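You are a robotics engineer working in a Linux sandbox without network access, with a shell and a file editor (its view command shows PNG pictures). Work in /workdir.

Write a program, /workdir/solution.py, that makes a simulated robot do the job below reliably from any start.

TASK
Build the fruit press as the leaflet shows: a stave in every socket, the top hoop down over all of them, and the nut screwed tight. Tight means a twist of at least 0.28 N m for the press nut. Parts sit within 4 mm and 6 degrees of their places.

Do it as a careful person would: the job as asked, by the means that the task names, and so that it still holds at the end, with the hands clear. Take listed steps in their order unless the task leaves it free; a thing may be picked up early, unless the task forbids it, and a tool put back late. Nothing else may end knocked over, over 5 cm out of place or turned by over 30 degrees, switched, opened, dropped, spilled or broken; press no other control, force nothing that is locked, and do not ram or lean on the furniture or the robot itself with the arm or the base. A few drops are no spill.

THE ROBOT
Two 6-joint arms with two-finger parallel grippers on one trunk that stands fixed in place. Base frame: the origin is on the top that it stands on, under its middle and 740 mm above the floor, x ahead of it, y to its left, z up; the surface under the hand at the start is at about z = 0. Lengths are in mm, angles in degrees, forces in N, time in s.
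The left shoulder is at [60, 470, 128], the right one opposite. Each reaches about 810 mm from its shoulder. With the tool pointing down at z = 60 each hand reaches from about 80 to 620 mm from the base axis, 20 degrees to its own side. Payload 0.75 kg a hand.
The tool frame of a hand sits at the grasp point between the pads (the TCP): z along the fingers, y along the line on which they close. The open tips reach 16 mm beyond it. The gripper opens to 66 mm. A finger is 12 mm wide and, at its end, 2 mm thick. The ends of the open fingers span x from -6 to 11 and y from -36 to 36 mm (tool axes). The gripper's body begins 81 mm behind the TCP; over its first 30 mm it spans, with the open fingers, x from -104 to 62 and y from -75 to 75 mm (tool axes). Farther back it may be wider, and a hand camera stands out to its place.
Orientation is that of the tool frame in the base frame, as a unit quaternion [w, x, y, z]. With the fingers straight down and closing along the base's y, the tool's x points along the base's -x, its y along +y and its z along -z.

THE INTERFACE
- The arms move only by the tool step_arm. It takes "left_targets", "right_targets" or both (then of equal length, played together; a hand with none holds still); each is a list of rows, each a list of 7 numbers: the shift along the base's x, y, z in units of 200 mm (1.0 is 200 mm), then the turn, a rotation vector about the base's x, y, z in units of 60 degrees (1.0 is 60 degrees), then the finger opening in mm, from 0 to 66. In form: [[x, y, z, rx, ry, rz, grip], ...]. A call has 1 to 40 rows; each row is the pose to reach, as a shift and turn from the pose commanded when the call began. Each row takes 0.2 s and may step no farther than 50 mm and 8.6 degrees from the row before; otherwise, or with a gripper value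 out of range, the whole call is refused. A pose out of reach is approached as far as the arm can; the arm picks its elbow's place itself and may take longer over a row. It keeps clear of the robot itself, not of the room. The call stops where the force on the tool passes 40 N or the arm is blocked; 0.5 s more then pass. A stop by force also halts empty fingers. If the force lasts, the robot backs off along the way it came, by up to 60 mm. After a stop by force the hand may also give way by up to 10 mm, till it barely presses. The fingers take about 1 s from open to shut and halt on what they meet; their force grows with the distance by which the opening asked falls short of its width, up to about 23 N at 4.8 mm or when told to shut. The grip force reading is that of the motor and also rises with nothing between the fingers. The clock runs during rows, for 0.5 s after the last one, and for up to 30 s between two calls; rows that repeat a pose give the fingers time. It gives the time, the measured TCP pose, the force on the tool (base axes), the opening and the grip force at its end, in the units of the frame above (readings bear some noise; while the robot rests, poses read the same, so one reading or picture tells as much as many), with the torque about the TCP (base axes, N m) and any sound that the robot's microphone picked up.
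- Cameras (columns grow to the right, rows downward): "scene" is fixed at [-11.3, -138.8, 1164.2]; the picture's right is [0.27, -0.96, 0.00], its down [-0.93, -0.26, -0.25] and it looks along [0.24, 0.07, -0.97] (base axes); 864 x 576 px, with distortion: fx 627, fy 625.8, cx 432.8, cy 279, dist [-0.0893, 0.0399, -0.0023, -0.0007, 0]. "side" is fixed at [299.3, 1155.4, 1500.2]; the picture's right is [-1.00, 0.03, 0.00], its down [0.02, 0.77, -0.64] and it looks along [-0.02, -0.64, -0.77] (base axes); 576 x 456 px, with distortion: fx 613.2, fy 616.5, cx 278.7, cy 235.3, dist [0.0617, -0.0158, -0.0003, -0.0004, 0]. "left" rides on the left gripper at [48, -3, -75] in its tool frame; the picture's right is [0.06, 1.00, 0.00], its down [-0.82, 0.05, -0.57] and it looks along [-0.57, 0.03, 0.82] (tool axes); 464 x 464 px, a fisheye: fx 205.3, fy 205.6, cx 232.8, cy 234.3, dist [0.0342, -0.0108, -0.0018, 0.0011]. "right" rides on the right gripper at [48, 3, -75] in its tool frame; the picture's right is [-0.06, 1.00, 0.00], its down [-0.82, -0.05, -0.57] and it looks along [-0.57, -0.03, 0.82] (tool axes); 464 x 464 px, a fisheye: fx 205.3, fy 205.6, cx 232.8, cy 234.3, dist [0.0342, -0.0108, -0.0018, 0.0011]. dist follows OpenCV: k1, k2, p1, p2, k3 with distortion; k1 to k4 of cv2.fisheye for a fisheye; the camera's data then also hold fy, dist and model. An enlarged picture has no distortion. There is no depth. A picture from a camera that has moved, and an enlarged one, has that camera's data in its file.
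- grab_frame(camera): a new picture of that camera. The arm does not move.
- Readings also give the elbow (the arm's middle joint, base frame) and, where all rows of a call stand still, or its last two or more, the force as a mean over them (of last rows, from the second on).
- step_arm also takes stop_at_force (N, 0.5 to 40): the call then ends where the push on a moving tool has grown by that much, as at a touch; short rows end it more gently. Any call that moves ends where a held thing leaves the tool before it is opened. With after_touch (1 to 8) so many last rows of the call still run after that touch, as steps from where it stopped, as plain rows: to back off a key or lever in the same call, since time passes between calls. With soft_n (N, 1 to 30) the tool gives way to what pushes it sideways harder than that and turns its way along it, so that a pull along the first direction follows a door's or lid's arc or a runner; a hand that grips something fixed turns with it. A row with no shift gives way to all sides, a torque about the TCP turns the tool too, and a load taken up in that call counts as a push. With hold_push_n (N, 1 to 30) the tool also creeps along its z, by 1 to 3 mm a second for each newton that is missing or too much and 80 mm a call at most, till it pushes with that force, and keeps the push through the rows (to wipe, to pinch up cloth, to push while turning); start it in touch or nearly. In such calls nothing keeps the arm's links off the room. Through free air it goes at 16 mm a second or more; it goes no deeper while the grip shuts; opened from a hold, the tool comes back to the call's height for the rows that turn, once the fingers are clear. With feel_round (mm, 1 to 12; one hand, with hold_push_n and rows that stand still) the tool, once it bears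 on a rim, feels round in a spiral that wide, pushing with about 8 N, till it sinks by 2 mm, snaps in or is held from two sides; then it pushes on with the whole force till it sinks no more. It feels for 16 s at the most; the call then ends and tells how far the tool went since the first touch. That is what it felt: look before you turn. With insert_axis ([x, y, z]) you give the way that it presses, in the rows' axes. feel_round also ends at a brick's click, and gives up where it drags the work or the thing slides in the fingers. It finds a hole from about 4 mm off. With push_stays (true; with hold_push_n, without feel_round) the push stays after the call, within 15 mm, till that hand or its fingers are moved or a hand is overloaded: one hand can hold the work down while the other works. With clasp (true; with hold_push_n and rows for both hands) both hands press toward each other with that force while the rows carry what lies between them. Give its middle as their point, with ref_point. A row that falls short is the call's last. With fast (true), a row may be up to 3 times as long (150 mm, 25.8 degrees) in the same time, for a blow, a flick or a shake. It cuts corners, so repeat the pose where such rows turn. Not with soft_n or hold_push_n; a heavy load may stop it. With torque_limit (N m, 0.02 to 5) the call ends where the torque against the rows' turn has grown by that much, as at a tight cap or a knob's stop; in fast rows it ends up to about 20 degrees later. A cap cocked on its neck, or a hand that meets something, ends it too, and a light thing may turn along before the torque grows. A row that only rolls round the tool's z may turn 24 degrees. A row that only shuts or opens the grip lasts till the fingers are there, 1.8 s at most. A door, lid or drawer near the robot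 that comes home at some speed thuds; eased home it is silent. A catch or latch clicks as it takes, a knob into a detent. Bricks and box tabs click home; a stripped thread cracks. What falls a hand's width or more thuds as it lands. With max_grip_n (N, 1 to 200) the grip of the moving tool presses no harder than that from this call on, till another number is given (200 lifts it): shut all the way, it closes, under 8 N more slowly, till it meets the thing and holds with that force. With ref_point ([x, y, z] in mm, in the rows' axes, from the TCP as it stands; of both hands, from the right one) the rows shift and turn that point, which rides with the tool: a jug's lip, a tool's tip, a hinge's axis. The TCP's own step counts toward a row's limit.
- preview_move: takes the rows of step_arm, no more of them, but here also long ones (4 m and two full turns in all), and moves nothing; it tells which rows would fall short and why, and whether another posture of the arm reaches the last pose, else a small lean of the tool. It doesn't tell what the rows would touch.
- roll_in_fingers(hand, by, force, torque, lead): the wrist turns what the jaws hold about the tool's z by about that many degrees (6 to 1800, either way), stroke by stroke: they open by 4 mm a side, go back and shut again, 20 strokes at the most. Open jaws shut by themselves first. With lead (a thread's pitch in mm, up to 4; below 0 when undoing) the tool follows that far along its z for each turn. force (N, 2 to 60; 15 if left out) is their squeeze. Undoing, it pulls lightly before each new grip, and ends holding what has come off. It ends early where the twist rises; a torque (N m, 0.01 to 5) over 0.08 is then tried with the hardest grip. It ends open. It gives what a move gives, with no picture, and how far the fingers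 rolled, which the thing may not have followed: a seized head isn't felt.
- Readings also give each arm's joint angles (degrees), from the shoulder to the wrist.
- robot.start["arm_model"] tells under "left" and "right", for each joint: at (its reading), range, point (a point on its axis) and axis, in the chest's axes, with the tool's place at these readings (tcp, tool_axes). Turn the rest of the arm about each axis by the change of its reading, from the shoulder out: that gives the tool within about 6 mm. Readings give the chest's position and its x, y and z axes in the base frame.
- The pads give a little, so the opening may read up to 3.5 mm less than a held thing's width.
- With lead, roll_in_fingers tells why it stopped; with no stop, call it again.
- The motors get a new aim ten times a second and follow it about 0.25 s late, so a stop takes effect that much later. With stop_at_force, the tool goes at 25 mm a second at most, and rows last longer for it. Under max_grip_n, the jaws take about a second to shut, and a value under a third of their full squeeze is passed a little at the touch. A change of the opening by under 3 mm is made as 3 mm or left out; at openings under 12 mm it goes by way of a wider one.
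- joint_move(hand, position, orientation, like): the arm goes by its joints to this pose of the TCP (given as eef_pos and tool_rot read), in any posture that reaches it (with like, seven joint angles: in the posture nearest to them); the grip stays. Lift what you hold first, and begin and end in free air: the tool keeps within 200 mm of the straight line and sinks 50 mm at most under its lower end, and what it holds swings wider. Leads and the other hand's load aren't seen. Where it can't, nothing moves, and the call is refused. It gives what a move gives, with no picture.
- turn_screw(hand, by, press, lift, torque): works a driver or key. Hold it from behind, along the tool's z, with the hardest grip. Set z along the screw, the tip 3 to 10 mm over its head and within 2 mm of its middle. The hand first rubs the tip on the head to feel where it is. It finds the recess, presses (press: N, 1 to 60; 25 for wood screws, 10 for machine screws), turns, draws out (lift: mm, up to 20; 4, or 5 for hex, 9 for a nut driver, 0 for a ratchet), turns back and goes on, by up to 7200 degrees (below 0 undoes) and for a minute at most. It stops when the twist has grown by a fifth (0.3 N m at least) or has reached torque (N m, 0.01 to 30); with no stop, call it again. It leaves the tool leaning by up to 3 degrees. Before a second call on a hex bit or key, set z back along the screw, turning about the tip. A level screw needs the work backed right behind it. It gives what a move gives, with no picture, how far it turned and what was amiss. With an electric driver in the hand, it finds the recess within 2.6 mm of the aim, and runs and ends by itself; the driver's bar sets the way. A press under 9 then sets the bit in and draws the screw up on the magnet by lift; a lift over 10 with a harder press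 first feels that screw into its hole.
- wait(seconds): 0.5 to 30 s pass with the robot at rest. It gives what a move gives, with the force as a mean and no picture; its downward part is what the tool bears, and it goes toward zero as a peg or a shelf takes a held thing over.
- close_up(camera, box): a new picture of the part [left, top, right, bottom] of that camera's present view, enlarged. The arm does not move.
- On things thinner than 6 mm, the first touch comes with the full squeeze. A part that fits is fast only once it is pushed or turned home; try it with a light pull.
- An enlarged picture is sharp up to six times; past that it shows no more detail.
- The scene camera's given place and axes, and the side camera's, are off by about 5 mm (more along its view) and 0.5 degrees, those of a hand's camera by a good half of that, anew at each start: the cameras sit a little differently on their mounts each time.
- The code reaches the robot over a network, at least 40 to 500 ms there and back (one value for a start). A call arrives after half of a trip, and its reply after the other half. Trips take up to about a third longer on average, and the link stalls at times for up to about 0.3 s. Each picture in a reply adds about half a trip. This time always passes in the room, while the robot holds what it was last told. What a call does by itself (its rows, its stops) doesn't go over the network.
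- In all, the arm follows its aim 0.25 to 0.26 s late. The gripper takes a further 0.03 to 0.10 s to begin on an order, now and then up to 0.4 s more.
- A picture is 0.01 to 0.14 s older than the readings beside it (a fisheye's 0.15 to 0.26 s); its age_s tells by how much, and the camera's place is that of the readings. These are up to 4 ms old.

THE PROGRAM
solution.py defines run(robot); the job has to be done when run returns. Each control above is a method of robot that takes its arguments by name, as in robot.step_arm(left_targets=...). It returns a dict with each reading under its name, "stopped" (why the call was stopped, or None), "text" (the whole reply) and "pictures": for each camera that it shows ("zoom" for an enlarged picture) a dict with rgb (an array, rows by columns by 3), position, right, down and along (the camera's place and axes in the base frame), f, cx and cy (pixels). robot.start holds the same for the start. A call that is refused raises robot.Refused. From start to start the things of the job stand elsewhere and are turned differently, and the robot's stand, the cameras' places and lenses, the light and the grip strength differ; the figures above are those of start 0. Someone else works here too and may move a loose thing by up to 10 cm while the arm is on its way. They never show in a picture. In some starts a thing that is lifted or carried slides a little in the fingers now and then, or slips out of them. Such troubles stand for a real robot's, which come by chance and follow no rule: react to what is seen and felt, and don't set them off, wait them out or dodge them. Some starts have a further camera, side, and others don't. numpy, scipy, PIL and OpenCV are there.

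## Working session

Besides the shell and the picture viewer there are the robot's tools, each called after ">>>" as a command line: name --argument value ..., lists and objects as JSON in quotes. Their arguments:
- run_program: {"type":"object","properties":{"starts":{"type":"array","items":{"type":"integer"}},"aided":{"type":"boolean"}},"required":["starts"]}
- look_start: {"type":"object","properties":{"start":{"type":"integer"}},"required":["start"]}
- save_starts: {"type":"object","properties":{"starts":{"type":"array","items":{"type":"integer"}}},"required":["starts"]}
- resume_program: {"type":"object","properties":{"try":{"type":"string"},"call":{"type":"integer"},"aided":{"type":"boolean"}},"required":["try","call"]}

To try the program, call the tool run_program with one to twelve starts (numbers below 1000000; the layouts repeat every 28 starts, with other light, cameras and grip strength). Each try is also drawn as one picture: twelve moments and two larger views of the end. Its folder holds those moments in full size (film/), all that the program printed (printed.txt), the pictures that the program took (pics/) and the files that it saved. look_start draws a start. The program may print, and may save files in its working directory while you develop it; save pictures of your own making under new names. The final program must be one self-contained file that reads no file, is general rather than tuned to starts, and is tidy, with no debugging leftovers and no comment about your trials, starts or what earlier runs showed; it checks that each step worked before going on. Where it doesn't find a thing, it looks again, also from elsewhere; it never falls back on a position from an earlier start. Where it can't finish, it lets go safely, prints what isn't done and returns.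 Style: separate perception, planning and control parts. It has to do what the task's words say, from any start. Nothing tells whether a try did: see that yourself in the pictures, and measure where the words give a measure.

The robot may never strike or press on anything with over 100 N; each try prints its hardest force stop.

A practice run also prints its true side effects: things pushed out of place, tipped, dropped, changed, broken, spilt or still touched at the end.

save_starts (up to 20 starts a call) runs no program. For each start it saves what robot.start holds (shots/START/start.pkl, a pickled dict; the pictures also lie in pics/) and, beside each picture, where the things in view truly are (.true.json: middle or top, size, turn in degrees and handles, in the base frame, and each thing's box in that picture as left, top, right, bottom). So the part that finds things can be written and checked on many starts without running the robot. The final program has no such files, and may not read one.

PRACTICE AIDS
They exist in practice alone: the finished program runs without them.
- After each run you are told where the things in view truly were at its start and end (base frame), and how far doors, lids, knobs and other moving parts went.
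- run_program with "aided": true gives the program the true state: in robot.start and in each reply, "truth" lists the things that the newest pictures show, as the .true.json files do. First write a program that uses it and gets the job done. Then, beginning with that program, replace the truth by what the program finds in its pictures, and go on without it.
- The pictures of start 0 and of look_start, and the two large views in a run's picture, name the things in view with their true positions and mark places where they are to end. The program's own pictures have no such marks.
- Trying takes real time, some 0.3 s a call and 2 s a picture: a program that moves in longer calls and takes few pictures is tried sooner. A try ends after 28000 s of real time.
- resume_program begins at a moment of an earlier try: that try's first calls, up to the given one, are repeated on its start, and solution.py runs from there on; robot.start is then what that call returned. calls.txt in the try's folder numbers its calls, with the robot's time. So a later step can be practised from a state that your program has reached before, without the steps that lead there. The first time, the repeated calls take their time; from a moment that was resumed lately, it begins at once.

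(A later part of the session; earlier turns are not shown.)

>>> run_program --starts '[45,47,48,49,53,54,58,80]'

```text
start 45: the program ran to its end; ended at 1703 s after 688 calls; force stops 0; side effects: none; picture: runs/035_start45/film.png
truly, at the start (base frame, mm): strainer disc middle [136.0, -235.0, 8.0], turned -65.0 degrees; lower hoop middle [401.0, 240.0, 10.0], turned -8.0 degrees; top hoop middle [300.0, -395.0, 10.0], turned -77.0 degrees; oak stave middle [105.0, -1.0, 61.0], turned 32.0 degrees; oak stave middle [143.0, 23.0, 61.0], turned 32.0 degrees; oak stave middle [181.0, 47.0, 61.0], turned 32.0 degrees; oak stave middle [219.0, 71.0, 61.0], turned 32.0 degrees; oak stave middle [257.0, 96.0, 61.0], turned 32.0 degrees; oak stave middle [68.0, 203.0, 61.0], turned -2.0 degrees; oak stave middle [113.0, 201.0, 61.0], turned -2.0 degrees; oak stave middle [158.0, 200.0, 61.0], turned -2.0 degrees; oak stave middle [203.0, 198.0, 61.0], turned -2.0 degrees; oak stave middle [248.0, 197.0, 61.0], turned -2.0 degrees; press plate middle [437.0, -75.0, 13.0], turned -136.0 degrees; press block middle [235.0, -539.0, 20.0], turned -157.0 degrees; press block middle [259.0, -227.0, 20.0], turned -99.0 degrees
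truly, at the end (base frame, mm): strainer disc middle [259.0, -69.0, 48.0], turned -38.0 degrees; lower hoop middle [260.0, -70.0, 72.0], turned -98.0 degrees; top hoop middle [260.0, -70.0, 144.0], turned -31.0 degrees; oak stave middle [307.0, -36.0, 95.0], turned 35.0 degrees; oak stave middle [278.0, -125.0, 95.0], turned -72.0 degrees; oak stave middle [318.0, -70.0, 95.0], turned 0.0 degrees; oak stave middle [307.0, -104.0, 95.0], turned -36.0 degrees; oak stave middle [278.0, -15.0, 95.0], turned 72.0 degrees; oak stave middle [242.0, -125.0, 95.0], turned -108.0 degrees; oak stave middle [213.0, -104.0, 95.0], turned 36.0 degrees; oak stave middle [242.0, -15.0, 95.0], turned 108.0 degrees; oak stave middle [202.0, -70.0, 95.0], turned 0.0 degrees; oak stave middle [213.0, -36.0, 95.0], turned -36.0 degrees; press plate middle [260.0, -70.0, 68.0], turned -123.0 degrees; press block middle [235.0, -539.0, 20.0], turned -157.0 degrees; press block middle [259.0, -70.0, 100.0], turned -93.0 degrees
Setback: the strainer disc has moved
Setback: the press block has moved
Setback: the press block has moved
Setback: the press block has moved
Setback: the press block was missed
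Setback: the press block has moved
Setback: the press block has moved
Setback: the press block was missed
Setback: the press block was missed
Setback: the press block has moved
Setback: the press block has moved
Setback: no arm can bring a press block to its place
Stopped: the press block could not be fitted
Not done: a press block is not fitted
Not done: a washer is not fitted
Not done: a press nut is not fitted
Not done: the press nut is not tight

start 47: the program ran to its end; ended at 1170 s after 593 calls; force stops 0; side effects: none; picture: runs/035_start47/film.png
truly, at the start (base frame, mm): strainer disc middle [208.0, -181.0, 8.0], turned -180.0 degrees; lower hoop middle [391.0, 473.0, 10.0], turned -176.0 degrees; top hoop middle [303.0, -327.0, 10.0], turned -1.0 degrees; oak stave middle [91.0, 205.0, 61.0], turned 1.0 degrees; oak stave middle [136.0, 205.0, 61.0], turned 1.0 degrees; oak stave middle [181.0, 206.0, 61.0], turned 1.0 degrees; oak stave middle [226.0, 206.0, 61.0], turned 1.0 degrees; oak stave middle [271.0, 207.0, 61.0], turned 1.0 degrees; oak stave middle [222.0, 282.0, 61.0], turned 19.0 degrees; oak stave middle [264.0, 297.0, 61.0], turned 19.0 degrees; oak stave middle [307.0, 311.0, 61.0], turned 19.0 degrees; oak stave middle [349.0, 326.0, 61.0], turned 19.0 degrees; oak stave middle [392.0, 341.0, 61.0], turned 19.0 degrees; press plate middle [438.0, 104.0, 13.0], turned 178.0 degrees; press block middle [99.0, -43.0, 20.0], turned 134.0 degrees; press block middle [140.0, -312.0, 20.0], turned -5.0 degrees
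truly, at the end (base frame, mm): strainer disc middle [259.0, 30.0, 48.0], turned -174.0 degrees; lower hoop middle [260.0, 30.0, 72.0], turned -175.0 degrees; top hoop middle [261.0, 30.0, 144.0], turned 73.0 degrees; oak stave middle [307.0, -5.0, 95.0], turned -36.0 degrees; oak stave middle [318.0, 30.0, 95.0], turned 0.0 degrees; oak stave middle [278.0, 85.0, 95.0], turned 72.0 degrees; oak stave middle [243.0, 85.0, 95.0], turned 108.0 degrees; oak stave middle [213.0, -4.0, 95.0], turned 36.0 degrees; oak stave middle [308.0, 64.0, 95.0], turned 36.0 degrees; oak stave middle [242.0, -25.0, 95.0], turned 72.0 degrees; oak stave middle [213.0, 64.0, 95.0], turned -36.0 degrees; oak stave middle [202.0, 30.0, 95.0], turned 0.0 degrees; oak stave middle [278.0, -26.0, 95.0], turned -72.0 degrees; press plate middle [259.0, 29.0, 68.0], turned 166.0 degrees; press block middle [262.0, 31.0, 99.0], turned 89.0 degrees; press block middle [261.0, 29.0, 138.0], turned 179.0 degrees
Setback: the press block has moved
The press is built and its nut is tight.

start 48: the program ran to its end; ended at 1272 s after 592 calls; force stops 0; side effects: none; picture: runs/035_start48/film.png
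truly, at the start (base frame, mm): strainer disc middle [110.0, 64.0, 8.0], turned 175.0 degrees; lower hoop middle [491.0, 314.0, 10.0], turned 158.0 degrees; top hoop middle [285.0, -455.0, 10.0], turned -54.0 degrees; oak stave middle [205.0, 148.0, 61.0], turned 4.0 degrees; oak stave middle [250.0, 152.0, 61.0], turned 4.0 degrees; oak stave middle [295.0, 155.0, 61.0], turned 4.0 degrees; oak stave middle [340.0, 158.0, 61.0], turned 4.0 degrees; oak stave middle [384.0, 161.0, 61.0], turned 4.0 degrees; oak stave middle [152.0, 226.0, 61.0], turned 0.0 degrees; oak stave middle [197.0, 227.0, 61.0], turned 0.0 degrees; oak stave middle [242.0, 227.0, 61.0], turned 0.0 degrees; oak stave middle [287.0, 227.0, 61.0], turned 0.0 degrees; oak stave middle [332.0, 227.0, 61.0], turned 0.0 degrees; press plate middle [366.0, -260.0, 13.0], turned 92.0 degrees; press block middle [125.0, -58.0, 20.0], turned 143.0 degrees; press block middle [226.0, -235.0, 20.0], turned 94.0 degrees
truly, at the end (base frame, mm): strainer disc middle [309.0, -20.0, 48.0], turned 146.0 degrees; lower hoop middle [310.0, -21.0, 72.0], turned 68.0 degrees; top hoop middle [311.0, -21.0, 144.0], turned 20.0 degrees; oak stave middle [328.0, -75.0, 95.0], turned -72.0 degrees; oak stave middle [357.0, -54.0, 95.0], turned -36.0 degrees; oak stave middle [328.0, 35.0, 95.0], turned 72.0 degrees; oak stave middle [263.0, -54.0, 95.0], turned 36.0 degrees; oak stave middle [292.0, -76.0, 95.0], turned 72.0 degrees; oak stave middle [368.0, -20.0, 95.0], turned 0.0 degrees; oak stave middle [357.0, 14.0, 95.0], turned 36.0 degrees; oak stave middle [293.0, 35.0, 95.0], turned 108.0 degrees; oak stave middle [263.0, 14.0, 95.0], turned -36.0 degrees; oak stave middle [252.0, -20.0, 95.0],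 turned 0.0 degrees; press plate middle [310.0, -20.0, 68.0], turned 142.0 degrees; press block middle [310.0, -19.0, 138.0], turned 0.0 degrees; press block middle [310.0, -21.0, 99.0], turned 87.0 degrees
The press is built and its nut is tight.

start 49: the program ran to its end; ended at 1180 s after 584 calls; force stops 0; side effects: none; picture: runs/035_start49/film.png
truly, at the start (base frame, mm): strainer disc middle [102.0, -153.0, 8.0], turned 32.0 degrees; lower hoop middle [490.0, 464.0, 10.0], turned 145.0 degrees; top hoop middle [401.0, -428.0, 10.0], turned -145.0 degrees; oak stave middle [266.0, 198.0, 61.0], turned -5.0 degrees; oak stave middle [311.0, 194.0, 61.0], turned -5.0 degrees; oak stave middle [356.0, 191.0, 61.0], turned -5.0 degrees; oak stave middle [401.0, 187.0, 61.0], turned -5.0 degrees; oak stave middle [446.0, 183.0, 61.0], turned -5.0 degrees; oak stave middle [165.0, 293.0, 61.0], turned -3.0 degrees; oak stave middle [210.0, 291.0, 61.0], turned -3.0 degrees; oak stave middle [254.0, 289.0, 61.0], turned -3.0 degrees; oak stave middle [299.0, 286.0, 61.0], turned -3.0 degrees; oak stave middle [344.0, 284.0, 61.0], turned -3.0 degrees; press plate middle [359.0, -136.0, 13.0], turned -116.0 degrees; press block middle [140.0, -273.0, 20.0], turned 143.0 degrees; press block middle [221.0, -413.0, 20.0], turned 141.0 degrees
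truly, at the end (base frame, mm): strainer disc middle [311.0, 30.0, 48.0], turned 53.0 degrees; lower hoop middle [310.0, 30.0, 72.0], turned 39.0 degrees; top hoop middle [311.0, 31.0, 144.0], turned -54.0 degrees; oak stave middle [368.0, 30.0, 95.0], turned 0.0 degrees; oak stave middle [358.0, 64.0, 95.0], turned 36.0 degrees; oak stave middle [292.0, -25.0, 95.0], turned 72.0 degrees; oak stave middle [328.0, -25.0, 95.0], turned -72.0 degrees; oak stave middle [357.0, -4.0, 95.0], turned -36.0 degrees; oak stave middle [328.0, 85.0, 95.0], turned 72.0 degrees; oak stave middle [292.0, 85.0, 95.0], turned 108.0 degrees; oak stave middle [263.0, 64.0, 95.0], turned -36.0 degrees; oak stave middle [263.0, -4.0, 95.0], turned 36.0 degrees; oak stave middle [253.0, 30.0, 95.0], turned 0.0 degrees; press plate middle [310.0, 31.0, 68.0], turned -115.0 degrees; press block middle [311.0, 30.0, 99.0], turned 91.0 degrees; press block middle [309.0, 29.0, 138.0], turned 0.0 degrees
The press is built and its nut is tight.

start 53: the program ran to its end; ended at 1167 s after 577 calls; force stops 0; side effects: none; picture: runs/035_start53/film.png
truly, at the start (base frame, mm): strainer disc middle [220.0, -126.0, 8.0], turned 177.0 degrees; lower hoop middle [512.0, 343.0, 10.0], turned 164.0 degrees; top hoop middle [297.0, -299.0, 10.0], turned 179.0 degrees; oak stave middle [268.0, 173.0, 61.0], turned 13.0 degrees; oak stave middle [312.0, 183.0, 61.0], turned 13.0 degrees; oak stave middle [356.0, 193.0, 61.0], turned 13.0 degrees; oak stave middle [400.0, 203.0, 61.0], turned 13.0 degrees; oak stave middle [444.0, 213.0, 61.0], turned 13.0 degrees; oak stave middle [201.0, 287.0, 61.0], turned 3.0 degrees; oak stave middle [246.0, 290.0, 61.0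], turned 3.0 degrees; oak stave middle [291.0, 292.0, 61.0], turned 3.0 degrees; oak stave middle [336.0, 295.0, 61.0], turned 3.0 degrees; oak stave middle [381.0, 298.0, 61.0], turned 3.0 degrees; press plate middle [350.0, -134.0, 13.0], turned -105.0 degrees; press block middle [84.0, -304.0, 20.0], turned -109.0 degrees; press block middle [347.0, -480.0, 20.0], turned -62.0 degrees
truly, at the end (base frame, mm): strainer disc middle [310.0, 29.0, 48.0], turned -174.0 degrees; lower hoop middle [310.0, 30.0, 72.0], turned 163.0 degrees; top hoop middle [311.0, 30.0, 144.0], turned -121.0 degrees; oak stave middle [328.0, -25.0, 95.0], turned -72.0 degrees; oak stave middle [368.0, 30.0, 95.0], turned 0.0 degrees; oak stave middle [328.0, 85.0, 95.0], turned 72.0 degrees; oak stave middle [357.0, 64.0, 95.0], turned 36.0 degrees; oak stave middle [293.0, -25.0, 95.0], turned 72.0 degrees; oak stave middle [293.0, 85.0, 95.0], turned 108.0 degrees; oak stave middle [263.0, 64.0, 95.0], turned -36.0 degrees; oak stave middle [263.0, -4.0, 95.0], turned 36.0 degrees; oak stave middle [252.0, 30.0, 95.0], turned 0.0 degrees; oak stave middle [357.0, -4.0, 95.0], turned -36.0 degrees; press plate middle [310.0, 29.0, 68.0], turned -98.0 degrees; press block middle [309.0, 30.0, 138.0], turned 0.0 degrees; press block middle [312.0, 29.0, 99.0], turned 86.0 degrees
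Setback: the strainer disc has moved
The press is built and its nut is tight.

start 54: the program ran to its end; ended at 1272 s after 609 calls; force stops 0; side effects: none; picture: runs/035_start54/film.png
truly, at the start (base frame, mm): strainer disc middle [106.0, -105.0, 8.0], turned -23.0 degrees; lower hoop middle [411.0, 328.0, 10.0], turned -92.0 degrees; top hoop middle [383.0, -438.0, 10.0], turned 128.0 degrees; oak stave middle [115.0, 109.0, 61.0], turned -19.0 degrees; oak stave middle [158.0, 94.0, 61.0], turned -19.0 degrees; oak stave middle [200.0, 79.0, 61.0], turned -19.0 degrees; oak stave middle [243.0, 64.0, 61.0], turned -19.0 degrees; oak stave middle [285.0, 50.0, 61.0], turned -19.0 degrees; oak stave middle [210.0, 180.0, 61.0], turned 0.0 degrees; oak stave middle [255.0, 180.0, 61.0], turned 0.0 degrees; oak stave middle [300.0, 180.0, 61.0], turned 0.0 degrees; oak stave middle [345.0, 180.0, 61.0], turned 0.0 degrees; oak stave middle [390.0, 180.0, 61.0], turned 0.0 degrees; press plate middle [311.0, -217.0, 13.0], turned 28.0 degrees; press block middle [231.0, -426.0, 20.0], turned -55.0 degrees; press block middle [99.0, -286.0, 20.0], turned 126.0 degrees
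truly, at the end (base frame, mm): strainer disc middle [310.0, -70.0, 48.0], turned -39.0 degrees; lower hoop middle [310.0, -70.0, 72.0], turned 179.0 degrees; top hoop middle [310.0, -69.0, 144.0], turned 173.0 degrees; oak stave middle [293.0, -125.0, 95.0], turned -108.0 degrees; oak stave middle [357.0, -104.0, 95.0], turned -36.0 degrees; oak stave middle [328.0, -125.0, 95.0], turned -72.0 degrees; oak stave middle [357.0, -35.0, 95.0], turned 36.0 degrees; oak stave middle [368.0, -70.0, 95.0], turned 0.0 degrees; oak stave middle [328.0, -15.0, 95.0], turned 72.0 degrees; oak stave middle [263.0, -105.0, 95.0], turned 36.0 degrees; oak stave middle [292.0, -15.0, 95.0], turned 108.0 degrees; oak stave middle [252.0, -70.0, 95.0], turned 0.0 degrees; oak stave middle [263.0, -36.0, 95.0], turned -36.0 degrees; press plate middle [310.0, -71.0, 68.0], turned 39.0 degrees; press block middle [310.0, -69.0, 138.0], turned -179.0 degrees; press block middle [311.0, -70.0, 99.0], turned 90.0 degrees
The press is built and its nut is tight.

start 58: the program ran to its end; ended at 1357 s after 670 calls; force stops 0; side effects: none; picture: runs/035_start58/film.png
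truly, at the start (base frame, mm): strainer disc middle [165.0, -11.0, 8.0], turned 70.0 degrees; lower hoop middle [461.0, 418.0, 10.0], turned 70.0 degrees; top hoop middle [394.0, -496.0, 10.0], turned -73.0 degrees; oak stave middle [178.0, 137.0, 61.0], turned 7.0 degrees; oak stave middle [223.0, 143.0, 61.0], turned 7.0 degrees; oak stave middle [268.0, 149.0, 61.0], turned 7.0 degrees; oak stave middle [312.0, 154.0, 61.0], turned 7.0 degrees; oak stave middle [357.0, 160.0, 61.0], turned 7.0 degrees; oak stave middle [250.0, 228.0, 61.0], turned 9.0 degrees; oak stave middle [294.0, 235.0, 61.0], turned 9.0 degrees; oak stave middle [339.0, 242.0, 61.0], turned 9.0 degrees; oak stave middle [383.0, 249.0, 61.0], turned 9.0 degrees; oak stave middle [428.0, 256.0, 61.0], turned 9.0 degrees; press plate middle [365.0, -215.0, 13.0], turned 63.0 degrees; press block middle [237.0, -212.0, 20.0], turned 174.0 degrees; press block middle [134.0, -339.0, 20.0], turned -6.0 degrees
truly, at the end (base frame, mm): strainer disc middle [310.0, -20.0, 48.0], turned 126.0 degrees; lower hoop middle [311.0, -20.0, 72.0], turned 84.0 degrees; top hoop middle [310.0, -20.0, 144.0], turned 16.0 degrees; oak stave middle [328.0, -75.0, 95.0], turned -73.0 degrees; oak stave middle [357.0, -54.0, 95.0], turned -36.0 degrees; oak stave middle [368.0, -20.0, 95.0], turned 0.0 degrees; oak stave middle [357.0, 14.0, 95.0], turned 36.0 degrees; oak stave middle [292.0, -75.0, 95.0], turned 72.0 degrees; oak stave middle [328.0, 35.0, 95.0], turned 72.0 degrees; oak stave middle [263.0, -54.0, 95.0], turned 36.0 degrees; oak stave middle [292.0, 35.0, 95.0], turned 108.0 degrees; oak stave middle [263.0, 14.0, 95.0], turned -36.0 degrees; oak stave middle [252.0, -20.0, 95.0],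 turned 0.0 degrees; press plate middle [310.0, -21.0, 68.0], turned 81.0 degrees; press block middle [309.0, -19.0, 99.0], turned -91.0 degrees; press block middle [311.0, -19.0, 138.0], turned 179.0 degrees
Setback: the press nut has moved
The press is built and its nut is tight.

start 80: the program ran to its end; ended at 779 s after 452 calls; force stops 0; side effects: none; picture: runs/035_start80/film.png
truly, at the start (base frame, mm): strainer disc middle [244.0, -84.0, 8.0], turned 33.0 degrees; lower hoop middle [406.0, 633.0, 10.0], turned -107.0 degrees; top hoop middle [394.0, -270.0, 10.0], turned -121.0 degrees; oak stave middle [285.0, 302.0, 61.0], turned -13.0 degrees; oak stave middle [329.0, 293.0, 61.0], turned -13.0 degrees; oak stave middle [373.0, 283.0, 61.0], turned -13.0 degrees; oak stave middle [417.0, 273.0, 61.0], turned -13.0 degrees; oak stave middle [461.0, 263.0, 61.0], turned -13.0 degrees; oak stave middle [292.0, 384.0, 61.0], turned 3.0 degrees; oak stave middle [337.0, 386.0, 61.0], turned 3.0 degrees; oak stave middle [382.0, 388.0, 61.0], turned 3.0 degrees; oak stave middle [427.0, 390.0, 61.0], turned 3.0 degrees; oak stave middle [472.0, 393.0, 61.0], turned 3.0 degrees; press plate middle [445.0, 6.0, 13.0], turned 97.0 degrees; press block middle [131.0, 89.0, 20.0], turned 28.0 degrees; press block middle [157.0, -215.0, 20.0], turned 27.0 degrees
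truly, at the end (base frame, mm): strainer disc middle [311.0, 130.0, 48.0], turned 52.0 degrees; lower hoop middle [310.0, 130.0, 72.0], turned -161.0 degrees; top hoop middle [394.0, -270.0, 10.0], turned -121.0 degrees; oak stave middle [285.0, 303.0, 61.0], turned -13.0 degrees; oak stave middle [357.0, 96.0, 95.0], turned -36.0 degrees; oak stave middle [328.0, 185.0, 95.0], turned 72.0 degrees; oak stave middle [292.0, 185.0, 95.0], turned 108.0 degrees; oak stave middle [252.0, 130.0, 95.0], turned 0.0 degrees; oak stave middle [328.0, 74.0, 95.0], turned 108.0 degrees; oak stave middle [368.0, 130.0, 95.0], turned 0.0 degrees; oak stave middle [357.0, 164.0, 95.0], turned 36.0 degrees; oak stave middle [263.0, 164.0, 95.0], turned -36.0 degrees; oak stave middle [292.0, 74.0, 95.0], turned 72.0 degrees; press plate middle [445.0, 6.0, 13.0], turned 97.0 degrees; press block middle [131.0, 89.0, 20.0], turned 28.0 degrees; press block middle [157.0, -215.0, 20.0], turned 27.0 degrees
Setback: the left arm was stopped: stopped in row 8 (left hand): the held thing left the tool; the commanded pose is now the measured one
Setback: the lower hoop has moved
Setback: the rack has moved
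Setback: the stave has moved
Setback: the stave has moved
Setback: the fingers did not get to the stave
Setback: the stave was missed
Setback: no arm can bring a stave to its place
Setback: no arm can bring a stave to its place
Setback: no arm can bring a stave to its place
Stopped: the stave could not be fitted
Not done: a stave is not fitted
Not done: a top hoop is not fitted
Not done: a press plate is not fitted
Not done: a press block is not fitted
Not done: a press block is not fitted
Not done: a washer is not fitted
Not done: a press nut is not fitted
Not done: the press nut is not tight
```

```bash
cd /workdir; cat /tmp/dry_a.txt | cut -c1-200; grep -n "MOVE press block" runs/035_start45/log.txt | head -3; awk '/MOVE press block/{c++} c>=2' runs/035_start45/log.txt | tr -s ' ' | cut -c1-170 | head -120
```

```text
24 24  FAIL ['a washer is not fitted'] relay(press block) <Setback: no arm can bring a washer to its place|washer> <Setback: no arm can bring a washer to its place|washer> <Setback: no arm can bring a
2 2  OK up34(stave) SHOVE34(press nut) 236s
3 3  OK up22(stave) up10(stave) 163s
4 4  OK up10(stave) up10(stave) 158s
5 5  OK up15(stave) relay(press nut) 107s
7 7  OK up23(stave) 131s
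9 9  OK up15(stave) up22(stave) up10(stave) relay(press nut) 100s
10 10  OK up34(stave) 115s
11 11  OK up10(stave) up10(stave) 114s
13 13  OK relay(press block) 123s
14 14  OK up10(stave) 69s
16 16  OK relay(press plate) 79s
1 1  OK up10(stave) 81s
8 8  OK up23(stave) 96s
12 12  OK up34(stave) 79s
15 15  OK up34(stave) 79s
18 18  OK  66s
23 23  OK up15(stave) up34(stave) 79s
27 27  OK up10(stave) 68s
22 22  OK up10(stave) SHOVE0(press block) 121s
560:MOVE press block right grasp 5 cost 2.9 drop 24  from [ 259.2 -228.2    0. ] to [-0. -0. 80.] (2.1s)
586:MOVE press block left grasp 9 cost 11.7 drop 6  from [129.  629.8   0. ] to [ -0.  -0. 119.] (3.5s)
600:MOVE press block left grasp 15 cost 11.8 drop 6  from [129.2 630.2   0. ] to [ -0.  -0. 119.] (4.1s)
MOVE press block left grasp 9 cost 11.7 drop 6 from [129. 629.8 0. ] to [ -0. -0. 119.] (3.5s)
 go r [-125.6 -393.3 282.8] lean 5.6 w48.0 c489 t1026 +1 
 go l [-122.3 698.8 85.8] lean 49.7 w17.8 c490 t1030 +1 
 grip l [-122.4 698.9 85.5] lean 49.8 w51.8 c491 t1032 +1 
 #196 BLOCK 0.79 n158 [-0.7 0. -0.5 10.2 15.3 4.9]
SETBACK the press block has moved c492 persist/advance/take/approach/close_in
 go l [-120.2 541.4 284.1] lean 6.7 w51.8 c493 t1036 +1 
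 #197 BLOCK 0.56 n54 [ -0.1 -0.4 -0.3 -10.8 4.2 5.6]
 #198 NUT 0.95 n281 [ 0. -0.1 -0. -0. -0.1 0.8]
 #199 WASHER 0.97 n166 [ 0. 0.1 0. -0.1 0. -0.9]
 #200 candidates press block [(127, 631, 180), (126, 608, 179), (424, 651, 180), (424, 608, 179)] 1.7s
 #201 BLOCK 0.58 n101 [-0.2 -0.3 0.1 1.9 -0.6 -1.1]
 FOUND press block [129.2 630.2 0. ] yaw 180 lean 0
CHECKPOINT call 499
MOVE press block left grasp 15 cost 11.8 drop 6 from [129.2 630.2 0. ] to [ -0. -0. 119.] (4.1s)
 go l [-126.9 698.8 90.8] lean 49.9 w51.8 c500 t1055 +1 
 grip l [-127. 698.8 90.7] lean 49.9 w51.8 c501 t1056 +1 
 #202 BLOCK 0.50 n98 [ 0.4 -0.2 0.9 -13.2 8.6 0.4]
 #203 BLOCK 0.31 n77 [ 0.3 0. -3.8 -0.5 -4.2 0.5]
 #204 BLOCK 0.45 n111 [ 0.4 -0.2 10. 2.4 -0.6 0.9]
 #205 BLOCK 0.55 n115 [ -0.2 0. -1.2 -18.2 21.8 -0.5]
 #206 BLOCK 0.47 n116 [ 0. -0.1 -12. -6.2 16.4 2.5]
 #207 BLOCK 0.56 n140 [ 0.5 -0.1 10. -8.7 18.5 1.7]
 #208 BLOCK 0.63 n122 [ -0.9 1.7 -1.7 -20.3 12.3 19.4]
 #209 BLOCK 0.53 n128 [ 0.6 -0.9 -31.1 -56.5 32.7 4. ]
 #210 BLOCK 0.60 n148 [ 0.1 -1. 10.1 -53.6 20.4 -15.8]
 #211 BLOCK 0.56 n129 [ 1.2 -2.5 -2.6 -110.9 -19.1 11.2]
 #212 BLOCK 0.46 n100 [ -1.2 -1.5 -23.1 -92.7 18.8 12.9]
 #213 BLOCK 0.57 n132 [ -9.8 3.1 29.5 -85.5 -38.5 4.4]
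SETBACK the press block has moved c503 persist/advance/take/approach/close_in
 go l [-119.6 541.3 284.4] lean 6.9 w51.8 c505 t1070 +2 
 #214 NUT 0.94 n279 [ 0. -0.1 -0. -0. -0.2 0.8]
 #215 WASHER 0.97 n166 [ 0. 0.1 0. -0.1 0. -0.9]
 #216 candidates press block [(127, 631, 180), (424, 652, 179), (125, 608, 180), (424, 608, 180)] 1.8s
 #217 BLOCK 0.60 n104 [-0.2 -0.3 0. 2.4 -1. -0.4]
 FOUND press block [129. 629.8 0. ] yaw 180 lean 0
CHECKPOINT call 510
MOVE press block left grasp 7 cost 6.1 drop 0 RELAY from [129. 629.8 0. ] to [-153.6 -111.3 0. ] (4.3s)
 go l [-131.2 698.1 92.3] lean 30.0 w51.8 c511 t1089 +1 
 grip l [-131.4 698.1 91.9] lean 30.1 w65.8 c512 t1090 +1 
 #218 BLOCK 0.44 n85 [ 0.2 -0.4 0.2 6.9 6.3 -1.1]
 #219 BLOCK 0.46 n113 [ 0.5 -0.1 -17.8 -0.6 7.4 1.1]
 #220 BLOCK 0.46 n113 [ 0.5 -0.2 9.3 7.3 -6. 3.4]
 #221 BLOCK 0.46 n94 [ 0.2 -0.6 0.3 -24. 20.2 -1.8]
 #222 BLOCK 0.35 n87 [ 0.3 -0.2 6.8 5.9 11.4 0.7]
 #223 BLOCK 0.56 n140 [ 0.3 -0.2 6.1 -11.7 21.5 0.3]
 #224 BLOCK 0.54 n106 [ 0.6 0.4 -0.5 1.7 9.7 15.6]
 #225 BLOCK 0.47 n86 [ -0. -0.3 0.1 -65.8 50.5 9.3]
 #226 BLOCK 0.39 n89 [ 0. -0.1 -2.1 -54.6 23.1 -2.2]
 #227 BLOCK 0.46 n97 [ -0.8 -0.1 -3.3 -68.3 18.7 -10.4]
 #228 BLOCK 0.47 n60 [ -0.8 -1.3 12.2 -72.1 58.4 27.3]
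 #229 BLOCK 0.44 n88 [ 0.3 -0.7 9.2 -57.9 34.7 2.5]
SETBACK the press block has moved c514 persist/advance/take/approach/close_in
 go l [-120.5 540.9 283. ] lean 6.7 w65.8 c516 t1104 +2 
 #230 BLOCK 0.09 n14 [ -0.1 -0. -1.1 -0.7 -3.5 -13.7]
 #231 NUT 0.95 n282 [ 0. -0.1 -0. -0. -0.1 0.7]
 #232 WASHER 0.97 n166 [ 0. 0.1 0. -0.1 0. -0.9]
 #233 candidates press block [(128, 631, 179), (424, 651, 179), (261, 608, 0), (424, 608, 180)] 1.8s
 #234 BLOCK 0.61 n106 [-0.2 -0.3 0.3 0.9 -0.7 -0.9]
 FOUND press block [129.3 630.1 0. ] yaw 180 lean 0
CHECKPOINT call 522
MOVE press block left grasp 9 cost 13.7 drop 6 from [129.3 630.1 0. ] to [ -0. -0. 119.] (4.7s)
 go l [-124.2 697.9 84.5] lean 50.3 w65.8 c523 t1119 +1 
 grip l [-124.3 698. 84.3] lean 50.3 w51.8 c524 t1120 +1 
 #235 BLOCK 0.78 n159 [-0.7 -0.1 -0. 8.6 14.1 3.4]
 slide l [-114.3 713.7 61.8] lean 50.0 w51.8 c526 t1123 +1 [-0. -0.2 -0.1 -0.3 -0.5 -0.9]
 slide l [-114.8 714.2 41.4] lean 49.9 w51.8 c527 t1124 +1 [-0.4 -0. -0.3 0.2 -1. -0.4]
 #236 BLOCK 0.59 n86 [ 0.1 0.2 -0.1 5.5 0.1 0.8]
 #237 BLOCK 0.23 n44 [ 0.7 0.3 -2.6 -2.7 2.7 1.2]
 #238 BLOCK 0.26 n40 [-0. -0.2 -1.8 5.2 -0.9 0.3]
 #239 BLOCK 0.37 n54 [-0.1 0.2 -1. 0.7 2.2 1.1]
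 #240 BLOCK 0.20 n31 [-0. -0.2 0.9 1. 2.3 -1.3]
 #241 BLOCK 0.30 n50 [-0. -0.3 -3.5 -2.4 1.8 -0.8]
 #242 BLOCK 0.76 n149 [ 1. -1.5 0.2 6.3 1.1 2.7]
 trim l [-110. 713.6 42.9] lean 48.0 w51.8 c531 t1129 +2 [-0.1 0.4 0.3 0.8 -0.1 -1. ]
 grip l [-109.6 713.6 42.6] lean 47.9 w0.0 c532 t1130 +1 
 grip l [-109.5 713.6 42.7] lean 47.9 w52.2 c533 t1132 +1 
SETBACK the press block was missed c533 fill/persist/advance/take/grab
 go l [-120.5 541.2 283. ] lean 7.0 w52.2 c534 t1137 +1 
 #243 BLOCK 0.43 n23 [-0. 0.1 -0.7 2.5 1.8 9.3]
 #244 NUT 0.95 n280 [ 0. -0.1 -0. -0. -0.1 0.7]
 #245 WASHER 0.97 n166 [-0. 0.1 0. -0.1 0. -0.9]
 #247 scored [(np.float64(0.69), [128, 630, 19], 170), (np.float64(0.69), [130, 640, -2], 98), (np.float64(0.68), [129, 628, 19], 91)]
 #248 scored [(np.float64(0.76), [222, 536, 172], 119), (np.float64(0.72), [247, 558, 133], 101), (np.float64(0.71), [246, 559, 131], 119)]
 #249 scored [(np.float64(0.77), [124, 635, 41], 119), (np.float64(0.71), [129, 628, 20], 91), (np.float64(0.7), [126, 625, 26], 98)]
 #250 scored [(np.float64(0.65), [241, 554, 184], 60), (np.float64(0.61), [282, 614, 80], 124), (np.float64(0.61), [252, 550, 191], 61)]
 #251 scored [(np.float64(0.71), [126, 612, 50], 96), (np.float64(0.55), [124, 612, 50], 170), (np.float64(0.42), [93, 574, 70], 129)]
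 #246 suspects press block at [143.7 645.1 25.6] [(0.77, [124, 635, 41], 119), (0.76, [222, 536, 172], 119), (0.71, [126, 612, 50], 96), (0.69, [128, 630, 19], 170), (0.6
 go l [-108.1 585. 241.9] lean 31.2 w52.2 c546 t1188 +1 
 grip l [-108.1 584.9 241.7] lean 31.3 w66.0 c547 t1189 +1 
 #252 EMPTY_RACK 0.00 n0 [ 0. 0. 0. -0. 0. 0.]
 #253 scored [(np.float64(0.84), [122, 593, 74], 121), (np.float64(0.81), [123, 595, 76], 50), (np.float64(0.81), [132, 596, 70], 149)]
 #253 SECOND press block 0.79 at [125.7 630. 33.2] lean 167
CHECKPOINT call 549
MOVE press block left grasp 15 cost 12.5 drop 6 from [125.5 625.5 14.3] to [ -0. -0. 119.] (2.7s)
 go l [-129.3 715.2 101. ] lean 51.8 w66.0 c550 t1206 +1 
 grip l [-129.4 715.4 100.9] lean 51.8 w52.0 c551 t1207 +1 
 #254 BLOCK 0.50 n98 [ 3.1 -6.4 -3.7 6.1 25. 11. ]
 #255 BLOCK 0.73 n144 [ 13.9 -5. 0.7 -64. 17.4 -18.6]
SETBACK the press block has moved c553 persist/advance/take/approach/close_in
 go l [-121.5 540.7 283.3] lean 7.0 w52.0 c554 t1217 +1 
 #256 BLOCK 0.60 n48 [ 0.1 -0. -0.8 0.2 -2.2 -8.3]
 #257 NUT 0.94 n279 [ 0. -0.1 -0. -0. -0.2 0.8]
 #258 WASHER 0.97 n166 [ 0. 0.1 0. -0. 0. -0.9]
CHECKPOINT call 558
MOVE press block left grasp 11 cost 15.7 drop 0 RELAY from [ 61.5 643. -4.4] to [-153.6 -111.3 0. ] (3.1s)
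 go l [-198.6 711. 85. ] lean 15.5 w52.0 c559 t1226 +1 
 grip l [-199. 710.9 84.8] lean 15.5 w52.0 c560 t1228 +1 
 #259 BLOCK 0.64 n89 [ 0.2 1.9 -0.4 -6.7 -6.3 0.1]
 #260 BLOCK 0.28 n35 [-0.3 0.3 -6.3 12.1 15.6 -0.1]
 #261 BLOCK 0.25 n29 [-0.5 0.3 4.4 11.7 20.1 3.7]
 #262 BLOCK 0.74 n93 [ 0.4 2.5 -0.8 -17.5 12.1 8.9]
 #263 BLOCK 0.23 n30 [-0.1 -0.1 0.4 -1.3 6.5 2.2]
 #264 BLOCK 0.22 n31 [ 0.2 -0. 5.1 -1.5 -0.3 0.2]
 #265 BLOCK 0.68 n133 [ -0.6 7.8 -1. 58.9 -5.9 -11.3]
 #266 BLOCK 0.45 n67 [-2.5 -1.8 -3.3 -3.4 45.4 3. ]
 #267 BLOCK 0.43 n79 [-2.1 1.4 5.9 40.5 -6.1 26.8]
 #268 BLOCK 0.70 n126 [ -1.8 3.4 -1. -22.5 25.9 -9.1]
 #269 BLOCK 0.42 n59 [ 0.4 -1. -15.1 -20.7 20.2 0.9]
 #270 BLOCK 0.32 n47 [ 2.9 0.9 10.7 52.6 -27.9 -0.6]
```

```bash
cd /workdir; head -60 runs/035_start45/log.txt | tr -s ' ' | cut -c1-190; cat src/42_search.py; cat dev/dv.py
```

```text
 go l [135.8 470.2 272.6] lean 3.8 w66.0 c2 t6 +2 
 go r [ 137.3 -470.2 273.1] lean 4.3 w66.0 c4 t12 +2 
 #0 other 0.65 n128 [-0. -0. 0.8 -0. 1.4 -7.2]
 #1 candidates press [(262, -68, 36), (224, -38, -2), (295, -100, 16), (248, -122, 5)] 1.4s
 #2 RIMS 0.98 n603 [ 0.1 -0. 0. 1. -0.4 -6. ]
 #3 PRESS 0.95 n839 [ 0. -0. -0.1 0. 0. -0.1]
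 FOUND press [263.6 -68.6 0. ] yaw 0 lean 0
 #4 candidates rack [(180, 48, 32), (157, 200, 178), (111, 201, -2), (246, 196, 178), (256, 96, 32)] 1.1s
 #5 RACK 0.98 n676 [ 0.1 -0. 0.1 -0.3 -0.9 -0.1]
 FOUND rack [179.6 47. 0. ] yaw 32 lean 0
 #6 candidates rack [(157, 200, 178), (111, 201, -2), (246, 196, 178), (495, -402, 157), (559, -620, 86)] 1.3s
 #7 RACK 0.96 n650 [ 0.5 -0.1 0.1 -0. 0.1 -0.2]
 FOUND rack [156.6 199.6 0. ] yaw 178 lean 0
 #8 candidates leaflet [(416, -423, -2), (449, -263, 0), (448, -541, 0), (449, -97, 0), (742, -537, 0)] 0.6s
 #9 LEAFLET 0.94 n134 [ 0.3 0.6 0.2 -3.4 -0.1 3.4]
 FOUND leaflet [ 412.7 -423.4 0. ] yaw -2 lean 0
 #10 candidates top hoop [(300, -395, 0), (674, 706, 0), (250, -499, 0)] 0.6s
 #11 TOP_HOOP 0.99 n389 [ 0. 0.3 0. -0.9 -0.8 2.1]
 FOUND top hoop [ 299.1 -395.8 0. ] yaw 0 lean 0
 #12 candidates lower hoop [(400, 241, 0), (204, -541, 0), (233, 662, 0), (186, 682, 0), (124, 709, 0)] 0.5s
 #13 LOWER_HOOP 0.99 n523 [ 0.2 0.1 -0. -0.9 -1.4 0.9]
 FOUND lower hoop [399.5 239.1 0. ] yaw 0 lean 0
 #14 candidates press plate [(437, -74, 0), (457, -74, 0), (417, -58, 0), (425, -98, 0), (133, -235, 0)] 1.2s
 #15 PLATE 0.96 n410 [ 0.1 -0.1 0. -0.4 -1. -0.5]
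 FOUND press plate [436.7 -74.9 0. ] yaw 0 lean 0
 #16 candidates strainer disc [(135, -235, 0), (643, -392, 0), (653, -317, 0), (116, -244, 0), (113, -210, 0)] 1.6s
 #17 STRAINER 0.93 n372 [ 0.1 0. -0. -0.3 -0.9 -1.6]
 FOUND strainer disc [ 134.9 -235.5 0. ] yaw -0 lean 0
 #18 candidates press block [(259, -227, 82), (126, 631, 179), (425, 652, 180), (125, 608, 180)] 1.3s
 #19 BLOCK 0.94 n235 [ 0. -0.1 -0.2 -0.1 -1.3 -1. ]
 FOUND press block [ 259.2 -228.2 0. ] yaw 81 lean 0
 #20 candidates press block [(126, 631, 179), (425, 652, 180), (125, 608, 180), (425, 608, 180)] 1.4s
 #21 BLOCK 0.65 n97 [ 0. 0. 0.6 3. -0.8 -0.5]
 FOUND press block [129.4 629.9 0. ] yaw 180 lean 0
 #22 candidates press nut [(51, 309, 123), (673, -381, 86), (677, -300, 88)] 1.2s
 #23 NUT 0.95 n281 [ 0.1 -0. 0.1 -0.6 -1.3 0.8]
 FOUND press nut [ 50.1 307.4 0. ] yaw 123 lean 0
 #24 candidates washer [(401, 81, 0), (400, 80, 0), (743, 380, 0), (488, 673, 0), (537, -654, 0)] 0.7s
 #25 WASHER 0.96 n165 [-0. 0. -0. 0. -1. -0.8]
 FOUND washer [400.6 80. 0. ] yaw 0 lean 0
 grip l [-127.7 537.8 270.9] lean 4.0 w44.0 c18 t38 +1 
 #26 other 1.00 n58 [ 0. -0. -0. -3.6 -0.3 3.3]
 grip l [-126.8 536.2 269.3] lean 4.1 w66.0 c20 t40 +1 
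 go l [-38.7 41.5 247.9] lean 15.0 w66.0 c21 t46 +1 
 #27 RIMS 0.83 n492 [ 0.6 2.6 -0. -11.2 8.9 -10. ]
 #28 PRESS 0.81 n656 [ 0.5 0.3 -0.5 0.1 -0.4 0.5]
 #29 RIMS 0.85 n504 [ 1. 2.9 0. 5.1 -4.3 -9.4]
 #30 PRESS 0.81 n660 [ 0. 0.1 -0.5 0.2 -0. 0.1]
 go l [-73.3 54.8 247.7] lean 23.6 w66.0 c23 t54 +1 
 #31 RIMS 0.91 n540 [-0.2 -0.1 0. 1.9 -0.4 0.5]
 #32 PRESS 0.87 n720 [ 0. 0. 0.3 0. -0. 0. ]
 #33 RIMS 0.91 n541 [-0.2 -0.1 0. 3.5 1.2 0.5]
 #34 PRESS 0.86 n717 [ 0. 0. 0.3 0. -0. -0. ]
 go l [-54.8 128.9 248.2] lean 34.7 w66.0 c25 t60 +1 
 #35 RIMS 0.80 n478 [ 0.1 -0.4 0. -0.6 -1.1 -1.1]
 #36 PRESS 0.78 n645 [-0. -0. -0.7 0. -0.1 -0. ]
 #37 RIMS 0.81 n480 [ 0.1 -0.5 0. 1. 0.5 -1.2]
 #38 PRESS 0.79 n653 [-0. 0. 0.6 -0. -0.1 -0. ]
 go l [ 17.9 64.9 250.5] lean 19.2 w66.0 c27 t67 +1 
 #39 RIMS 0.85 n505 [-0.1 -0.2 -0. -0.5 -0.1 0.9]
# =============================================================================
# Perception: finding things
# =============================================================================

BINS = 8
SEEN, SURE = 0.5, 0.75


def edge_fields(image):
    """For each of a few directions of an edge's normal, how near each pixel is to such an edge."""
    image = cv2.GaussianBlur(image, (0, 0), 0.6)
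    dx, dy = cv2.Sobel(image, -1, 1, 0) / 8, cv2.Sobel(image, -1, 0, 1) / 8
    brightness = cv2.blur(image.mean(2), (7, 7))
    ways = [(float(np.cos(a)), float(np.sin(a))) for a in np.arange(BINS) * np.pi / BINS]
    strengths = [contrast(dx * x + dy * y, brightness) for x, y in ways]
    strongest = np.max(strengths, axis=0)
    fields = []
    for (x, y), strength in zip(np.round(ways).astype(int), strengths):
        across = np.zeros((3, 3), np.uint8)
        across[1, 1] = across[1 + y, 1 + x] = across[1 - y, 1 - x] = 1
        crest = (strength >= cv2.dilate(strength, across)) & (strength > 0.94 * strongest)
        marks = (np.clip((strength - 0.012) / 0.06, 0, 1) * crest).astype(np.float32)
        fields.append(cv2.GaussianBlur(cv2.dilate(marks, np.ones((3, 3))), (0, 0), 0.9))
    return np.array(fields)


def direction_bins(normals):
    return np.round(np.arctan2(normals[..., 1], normals[..., 0]) / np.pi * BINS).astype(int) % BINS


def agreement(view, shrink, points, normals):
    """Mean nearness to an edge of the shrunk picture, for each row of points."""
    level = max(0, round(2 * np.log2(shrink)))
    size = np.round(view.size / 2 ** (level / 2)).astype(int)
    if level not in view.fields:
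        view.fields[level] = edge_fields(cv2.resize(view.image, size, interpolation=cv2.INTER_AREA))
    pixels = view.pixels(points)
    x, y = np.moveaxis(((pixels + 0.5) * size / view.size).astype(int).clip(0, size - 1), -1, 0)
    return np.where(view.shows(pixels, 0), view.fields[level][direction_bins(normals), y, x], 0.25).mean(-1)


def home_in(view, shape, start, spread, others=(), pivot=None):
    """The pose within about twice the spread (three turns, three shifts) whose edges agree best."""
    rng = np.random.default_rng(0)
    pivot = start[:3, 3] if pivot is None else pivot
    edges, _, normals = visible_edges(view, shape, start, others)
    if len(edges) < 12:
        return start, 0.0
    points, normals = carry(start, thinned(edges[:, 0], 160)) - pivot, thinned(normals, 160)
    middle = points.mean(0) + pivot
    lever = np.radians(norm(points).mean())
    spread, scale = np.asarray(spread, float), view.scale_at(middle)
    steps = np.r_[np.zeros((1, 6)), rng.normal(size=(2500, 6)) * spread]
    blur = max(spread[3:].max() / 3, 1.5 / scale)
    while True:
        for _ in range(2):
            turns = Rotation.from_rotvec(steps[:, :3], degrees=True).as_matrix()
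            moved = points @ turns.transpose(0, 2, 1) + (pivot + steps[:, 3:])[:, None]
            scores = agreement(view, blur * scale / 1.5, moved, normals)
            order = np.argsort(0.004 * ((steps / spread) ** 2).sum(1) - scores)[:40]
            best, score = steps[order[0]], scores[order[0]]
            jitter = rng.normal(size=(40, 16, 6)) * np.minimum(spread / 2, 0.5 * blur / np.r_[[lever] * 3, 1, 1, 1])
            jitter[:, :, 3:] += rng.normal(size=(40, 16, 1)) * np.minimum(spread[3:] / 2, 1.5 * blur) * unit(middle - view.eye)
            jitter[:, 0] = 0
            steps = (steps[order][:, None] + jitter).reshape(-1, 6)
        if blur * scale < 3.2:
            return nudged(start, best, pivot), score
        blur /= 2


def measure(view, shape, start, spread, others=(), pivot=None):
    """Finds the shape near the start pose and fits it closely."""
    near, _ = home_in(view, shape, start, spread, others, pivot)
    return fit_shape(view, shape, near, spread, 4, others, pivot, expected=start)


def table_grid(x_range, y_range, step):
    x, y = np.meshgrid(np.arange(*x_range, step), np.arange(*y_range, step))
    return np.stack([x, y, 0.0 * x], -1)


def table_colour(view):
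    """The usual colour of the table top in this picture."""
    pixels = view.pixels(table_grid((0, 600), (-600, 600), 12))
    colours = view.sample(pixels[view.shows(pixels)])
    warmth = np.log((colours[:, 0] + 6) / (colours[:, 2] + 6))
    colours = colours[warmth <= np.median(warmth)]
    return np.median(colours[colours.sum(1) >= np.percentile(colours.sum(1), 30)], axis=0)


def likeness(colours, table, ranges):
    """From 0 to 1: how well colours fall into ranges of warmth, greenness and lightness."""
    red, green, blue = np.moveaxis(np.log((colours + 6) / (table + 6)), -1, 0)
    features = red - blue, green - (red + blue) / 2, (red + green + blue) / 3
    outside = sum((np.maximum(np.maximum(low - value, value - high), 0) / slack) ** 2
                  for value, (low, high), slack in zip(features, ranges, (0.12, 0.04, 0.2)))
    return np.exp(-0.5 * outside)


def colour_match(view, kind, T):
    points = carry(T, kind.faces if is_upright(T) else kind.shape.core)
    pixels = view.pixels(points)
    seen = view.shows(pixels) & ~view.hidden(points)
    return float(np.where(seen, likeness(view.sample(pixels), view.table, kind.colour), 0.3).mean())


def conviction(view, kind, fit):
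    """From 0 to 1: how well both edges and colour speak for a fit."""
    return fit.support * np.sqrt(colour_match(view, kind, fit.pose))


def sweep(view, kind, area):
    """Likely poses of a thing that stands on the table within the area's x and y ranges, the likeliest first.

    The picture is laid flat at the heights of the thing's upper edges and faces,
    where trying every place is a matter of shifting it.
    """
    edges = kind.shape.edges[np.abs(kind.shape.edges[:, 1, 2]) < 0.1]
    for eye in circle(400, 1000, 4):
        edges = edges[~kind.shape.hides(edges[:, 0], eye, -0.25)]
    edges = thinned(edges, 80)
    size = norm(edges[:, 0, :2]).max()
    step = float(np.clip(size / 25, 2.0, 8))
    rim = int(size / step) + 2
    grid = table_grid(*[(low - rim * step, high + rim * step) for low, high in area], step)
    rows, columns = np.array(grid.shape[:2]) - 2 * rim
    smooth = cv2.GaussianBlur(view.image, (0, 0), 0.35 * step * view.scale_at(grid.mean((0, 1))))

    @functools.cache
    def laid(level):
        pixels = view.pixels(grid + UP * 10 * level)
        return view.sample(pixels, smooth), view.shows(pixels)

    @functools.cache
    def fields(level):
        return np.where(laid(level)[1], edge_fields(laid(level)[0]), np.float32(0.25))

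    @functools.cache
    def colour(level):
        return np.where(laid(level)[1], likeness(laid(level)[0], view.table, kind.colour), 0.3).astype(np.float32)

    def gathered(points, layer):
        total = np.zeros((rows, columns), np.float32)
        for i, (x, y, level) in enumerate(np.round(points / (step, step, 10)).astype(int)):
            total += layer(i, level)[rim + y:rim + y + rows, rim + x:rim + x + columns]
        return total / len(points)

    best, yaws = np.zeros((2, rows, columns), np.float32)
    for yaw in np.arange(*kind.yaws, np.degrees(2.5 * step / size)):
        R = about_z(yaw)
        bins = direction_bins(np.cross(edges[:, 1] @ R.T, UP))
        scores = (gathered(edges[:, 0] @ R.T, lambda i, level: fields(level)[bins[i]])
                  * np.sqrt(gathered(kind.faces @ R.T, lambda i, level: colour(level))))
        yaws[scores > best] = yaw
        best = np.maximum(best, scores)
    while best.max() > 0.12:
        row, column = np.unravel_index(best.argmax(), best.shape)
        yield upright(*grid[rim + row, rim + column], yaws[row, column])
        cv2.circle(best, (int(column), int(row)), rim // 2, 0, -1)


def candidates(view, kind, area, possible=lambda T: True):
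    """Possible poses at which the picture may show such a thing on the table, the surest first."""
    poses = itertools.islice(filter(possible, itertools.islice(sweep(view, kind, area), 40)), 5)
    side = max(3.0, kind.shape.bounds[1] / 25)
    fits = [measure(view, kind.shape, T, (0.4, 0.4, 3, side, side, 3)) for T in poses]
    scores = [conviction(view, kind, fit) for fit in fits]
    return [fits[i].pose for i in np.argsort(scores)[::-1] if scores[i] > 0.15]


def misplacement(view, shoulders):
    """What has to be done to the given pose of a fixed camera for the arms' feet to show where they stand."""
    fit = measure(view, foot_plates(shoulders), np.eye(4), (0.1, 0.1, 0.5, 10, 10, 8))
    return inverse(fit.pose) if fit.support > 0.4 else np.eye(4)


def fit_press(view, start, spread, yaws, others=()):
    """Fits the press by its round rims first, and then by its sockets and feet at the best of these yaws."""
    def worth(T):
        edges, _, normals = visible_edges(view, PRESS.shape, T, others)
        return agreement(view, 1.5, carry(T, edges[:, 0]), normals) + 0.05 * colour_match(view, FEET, T) if len(edges) else 0

    pivot = carry(start, (0, 0, 60))
    T = measure(view, RIMS, start, (*spread[:2], 0.01, *spread[3:]), others, pivot).pose
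    T = max((T @ upright(0, 0, 0, yaw) for yaw in yaws), key=worth)
    return measure(view, PRESS.shape, T, (0.7, 0.7, 1, 1.5, 1.5, 3), others, pivot)


def seek_press(view, T, others):
    """Fits the press when the camera may be some centimetres and degrees off."""
    places = itertools.islice(sweep(view, PRESS, [(value - 70, value + 70) for value in T[:2, 3]]), 1)
    starts = [T] + [upright(*U[:2, 3], 0, yaw_of(T)) for U in places]
    return max((fit_press(view, start, (3, 3, 0, 8, 8, 10), np.arange(-14, 15, 1.5), others) for start in starts),
               key=lambda fit: fit.support)


def confirm(view, kind, start, others=()):
    """The pose near the start at which an enlarged picture shows the thing, or None."""
    close = view.closer(carry(start, kind.shape.frame(10)))
    if kind is PRESS:
        fit = fit_press(close, start, kind.spread(start, 0.6, 2, 2, 6), np.arange(-90, 90, 1.5))
    else:
        fit = measure(close, kind.shape, start, kind.spread(start, 0.6, 2, 2.3, 6), others)
    return fit.pose if fit.count > 40 and fit.support > 0.55 and conviction(close, kind, fit) > 0.35 else None
import sys; sys.path.insert(0,'/workdir/dev')
from fitgeo import *; import pickle,glob
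def img(e): return e['image'] if 'image' in e else cv2.imdecode(e['png'],1)
def mkview(e):
    c=e['camera']; v=View(dict(right=c[:3,0],down=c[:3,1],along=c[:3,2],position=c[:3,3],rgb=img(e),f=e['focal'][0],fy=e['focal'][1],cx=e['centre'][0],cy=e['centre'][1],model=e['lens'],dist=e['distortion'])); return v
def getlog(n,start=None): return pickle.load(open(glob.glob('/workdir/runs/%03d_start%s/log.pkl'%(n,'*' if start is None else start))[0],'rb'))
def show(L,idx,cols=4,h=400,scale=1,dots=True):
    ims=[]
    for i in idx:
        e=L[i]; im=cv2.resize(img(e),None,fx=scale,fy=scale,interpolation=cv2.INTER_CUBIC)
        if dots:
            for p in e.get('px',[]): cv2.circle(im,tuple(int(round(c*16)) for c in (p+.5)*scale-.5),10,(0,255,0),-1,cv2.LINE_AA,4)
        ims.append(im)
    sheet(ims,['%d %s %.2f'%(i,L[i]['name'],L[i].get('support',0)) for i in idx],cols=cols,h=h)
if __name__=='__main__':
    a=sys.argv[1].split(':'); L=getlog(int(a[0]),a[1] if len(a)>1 else None); idx=[int(x) for x in sys.argv[2:]]; show(L,idx,cols=min(4,len(idx)),h=400 if len(idx)>3 else 560,scale=1 if len(idx)>3 else 2)
```

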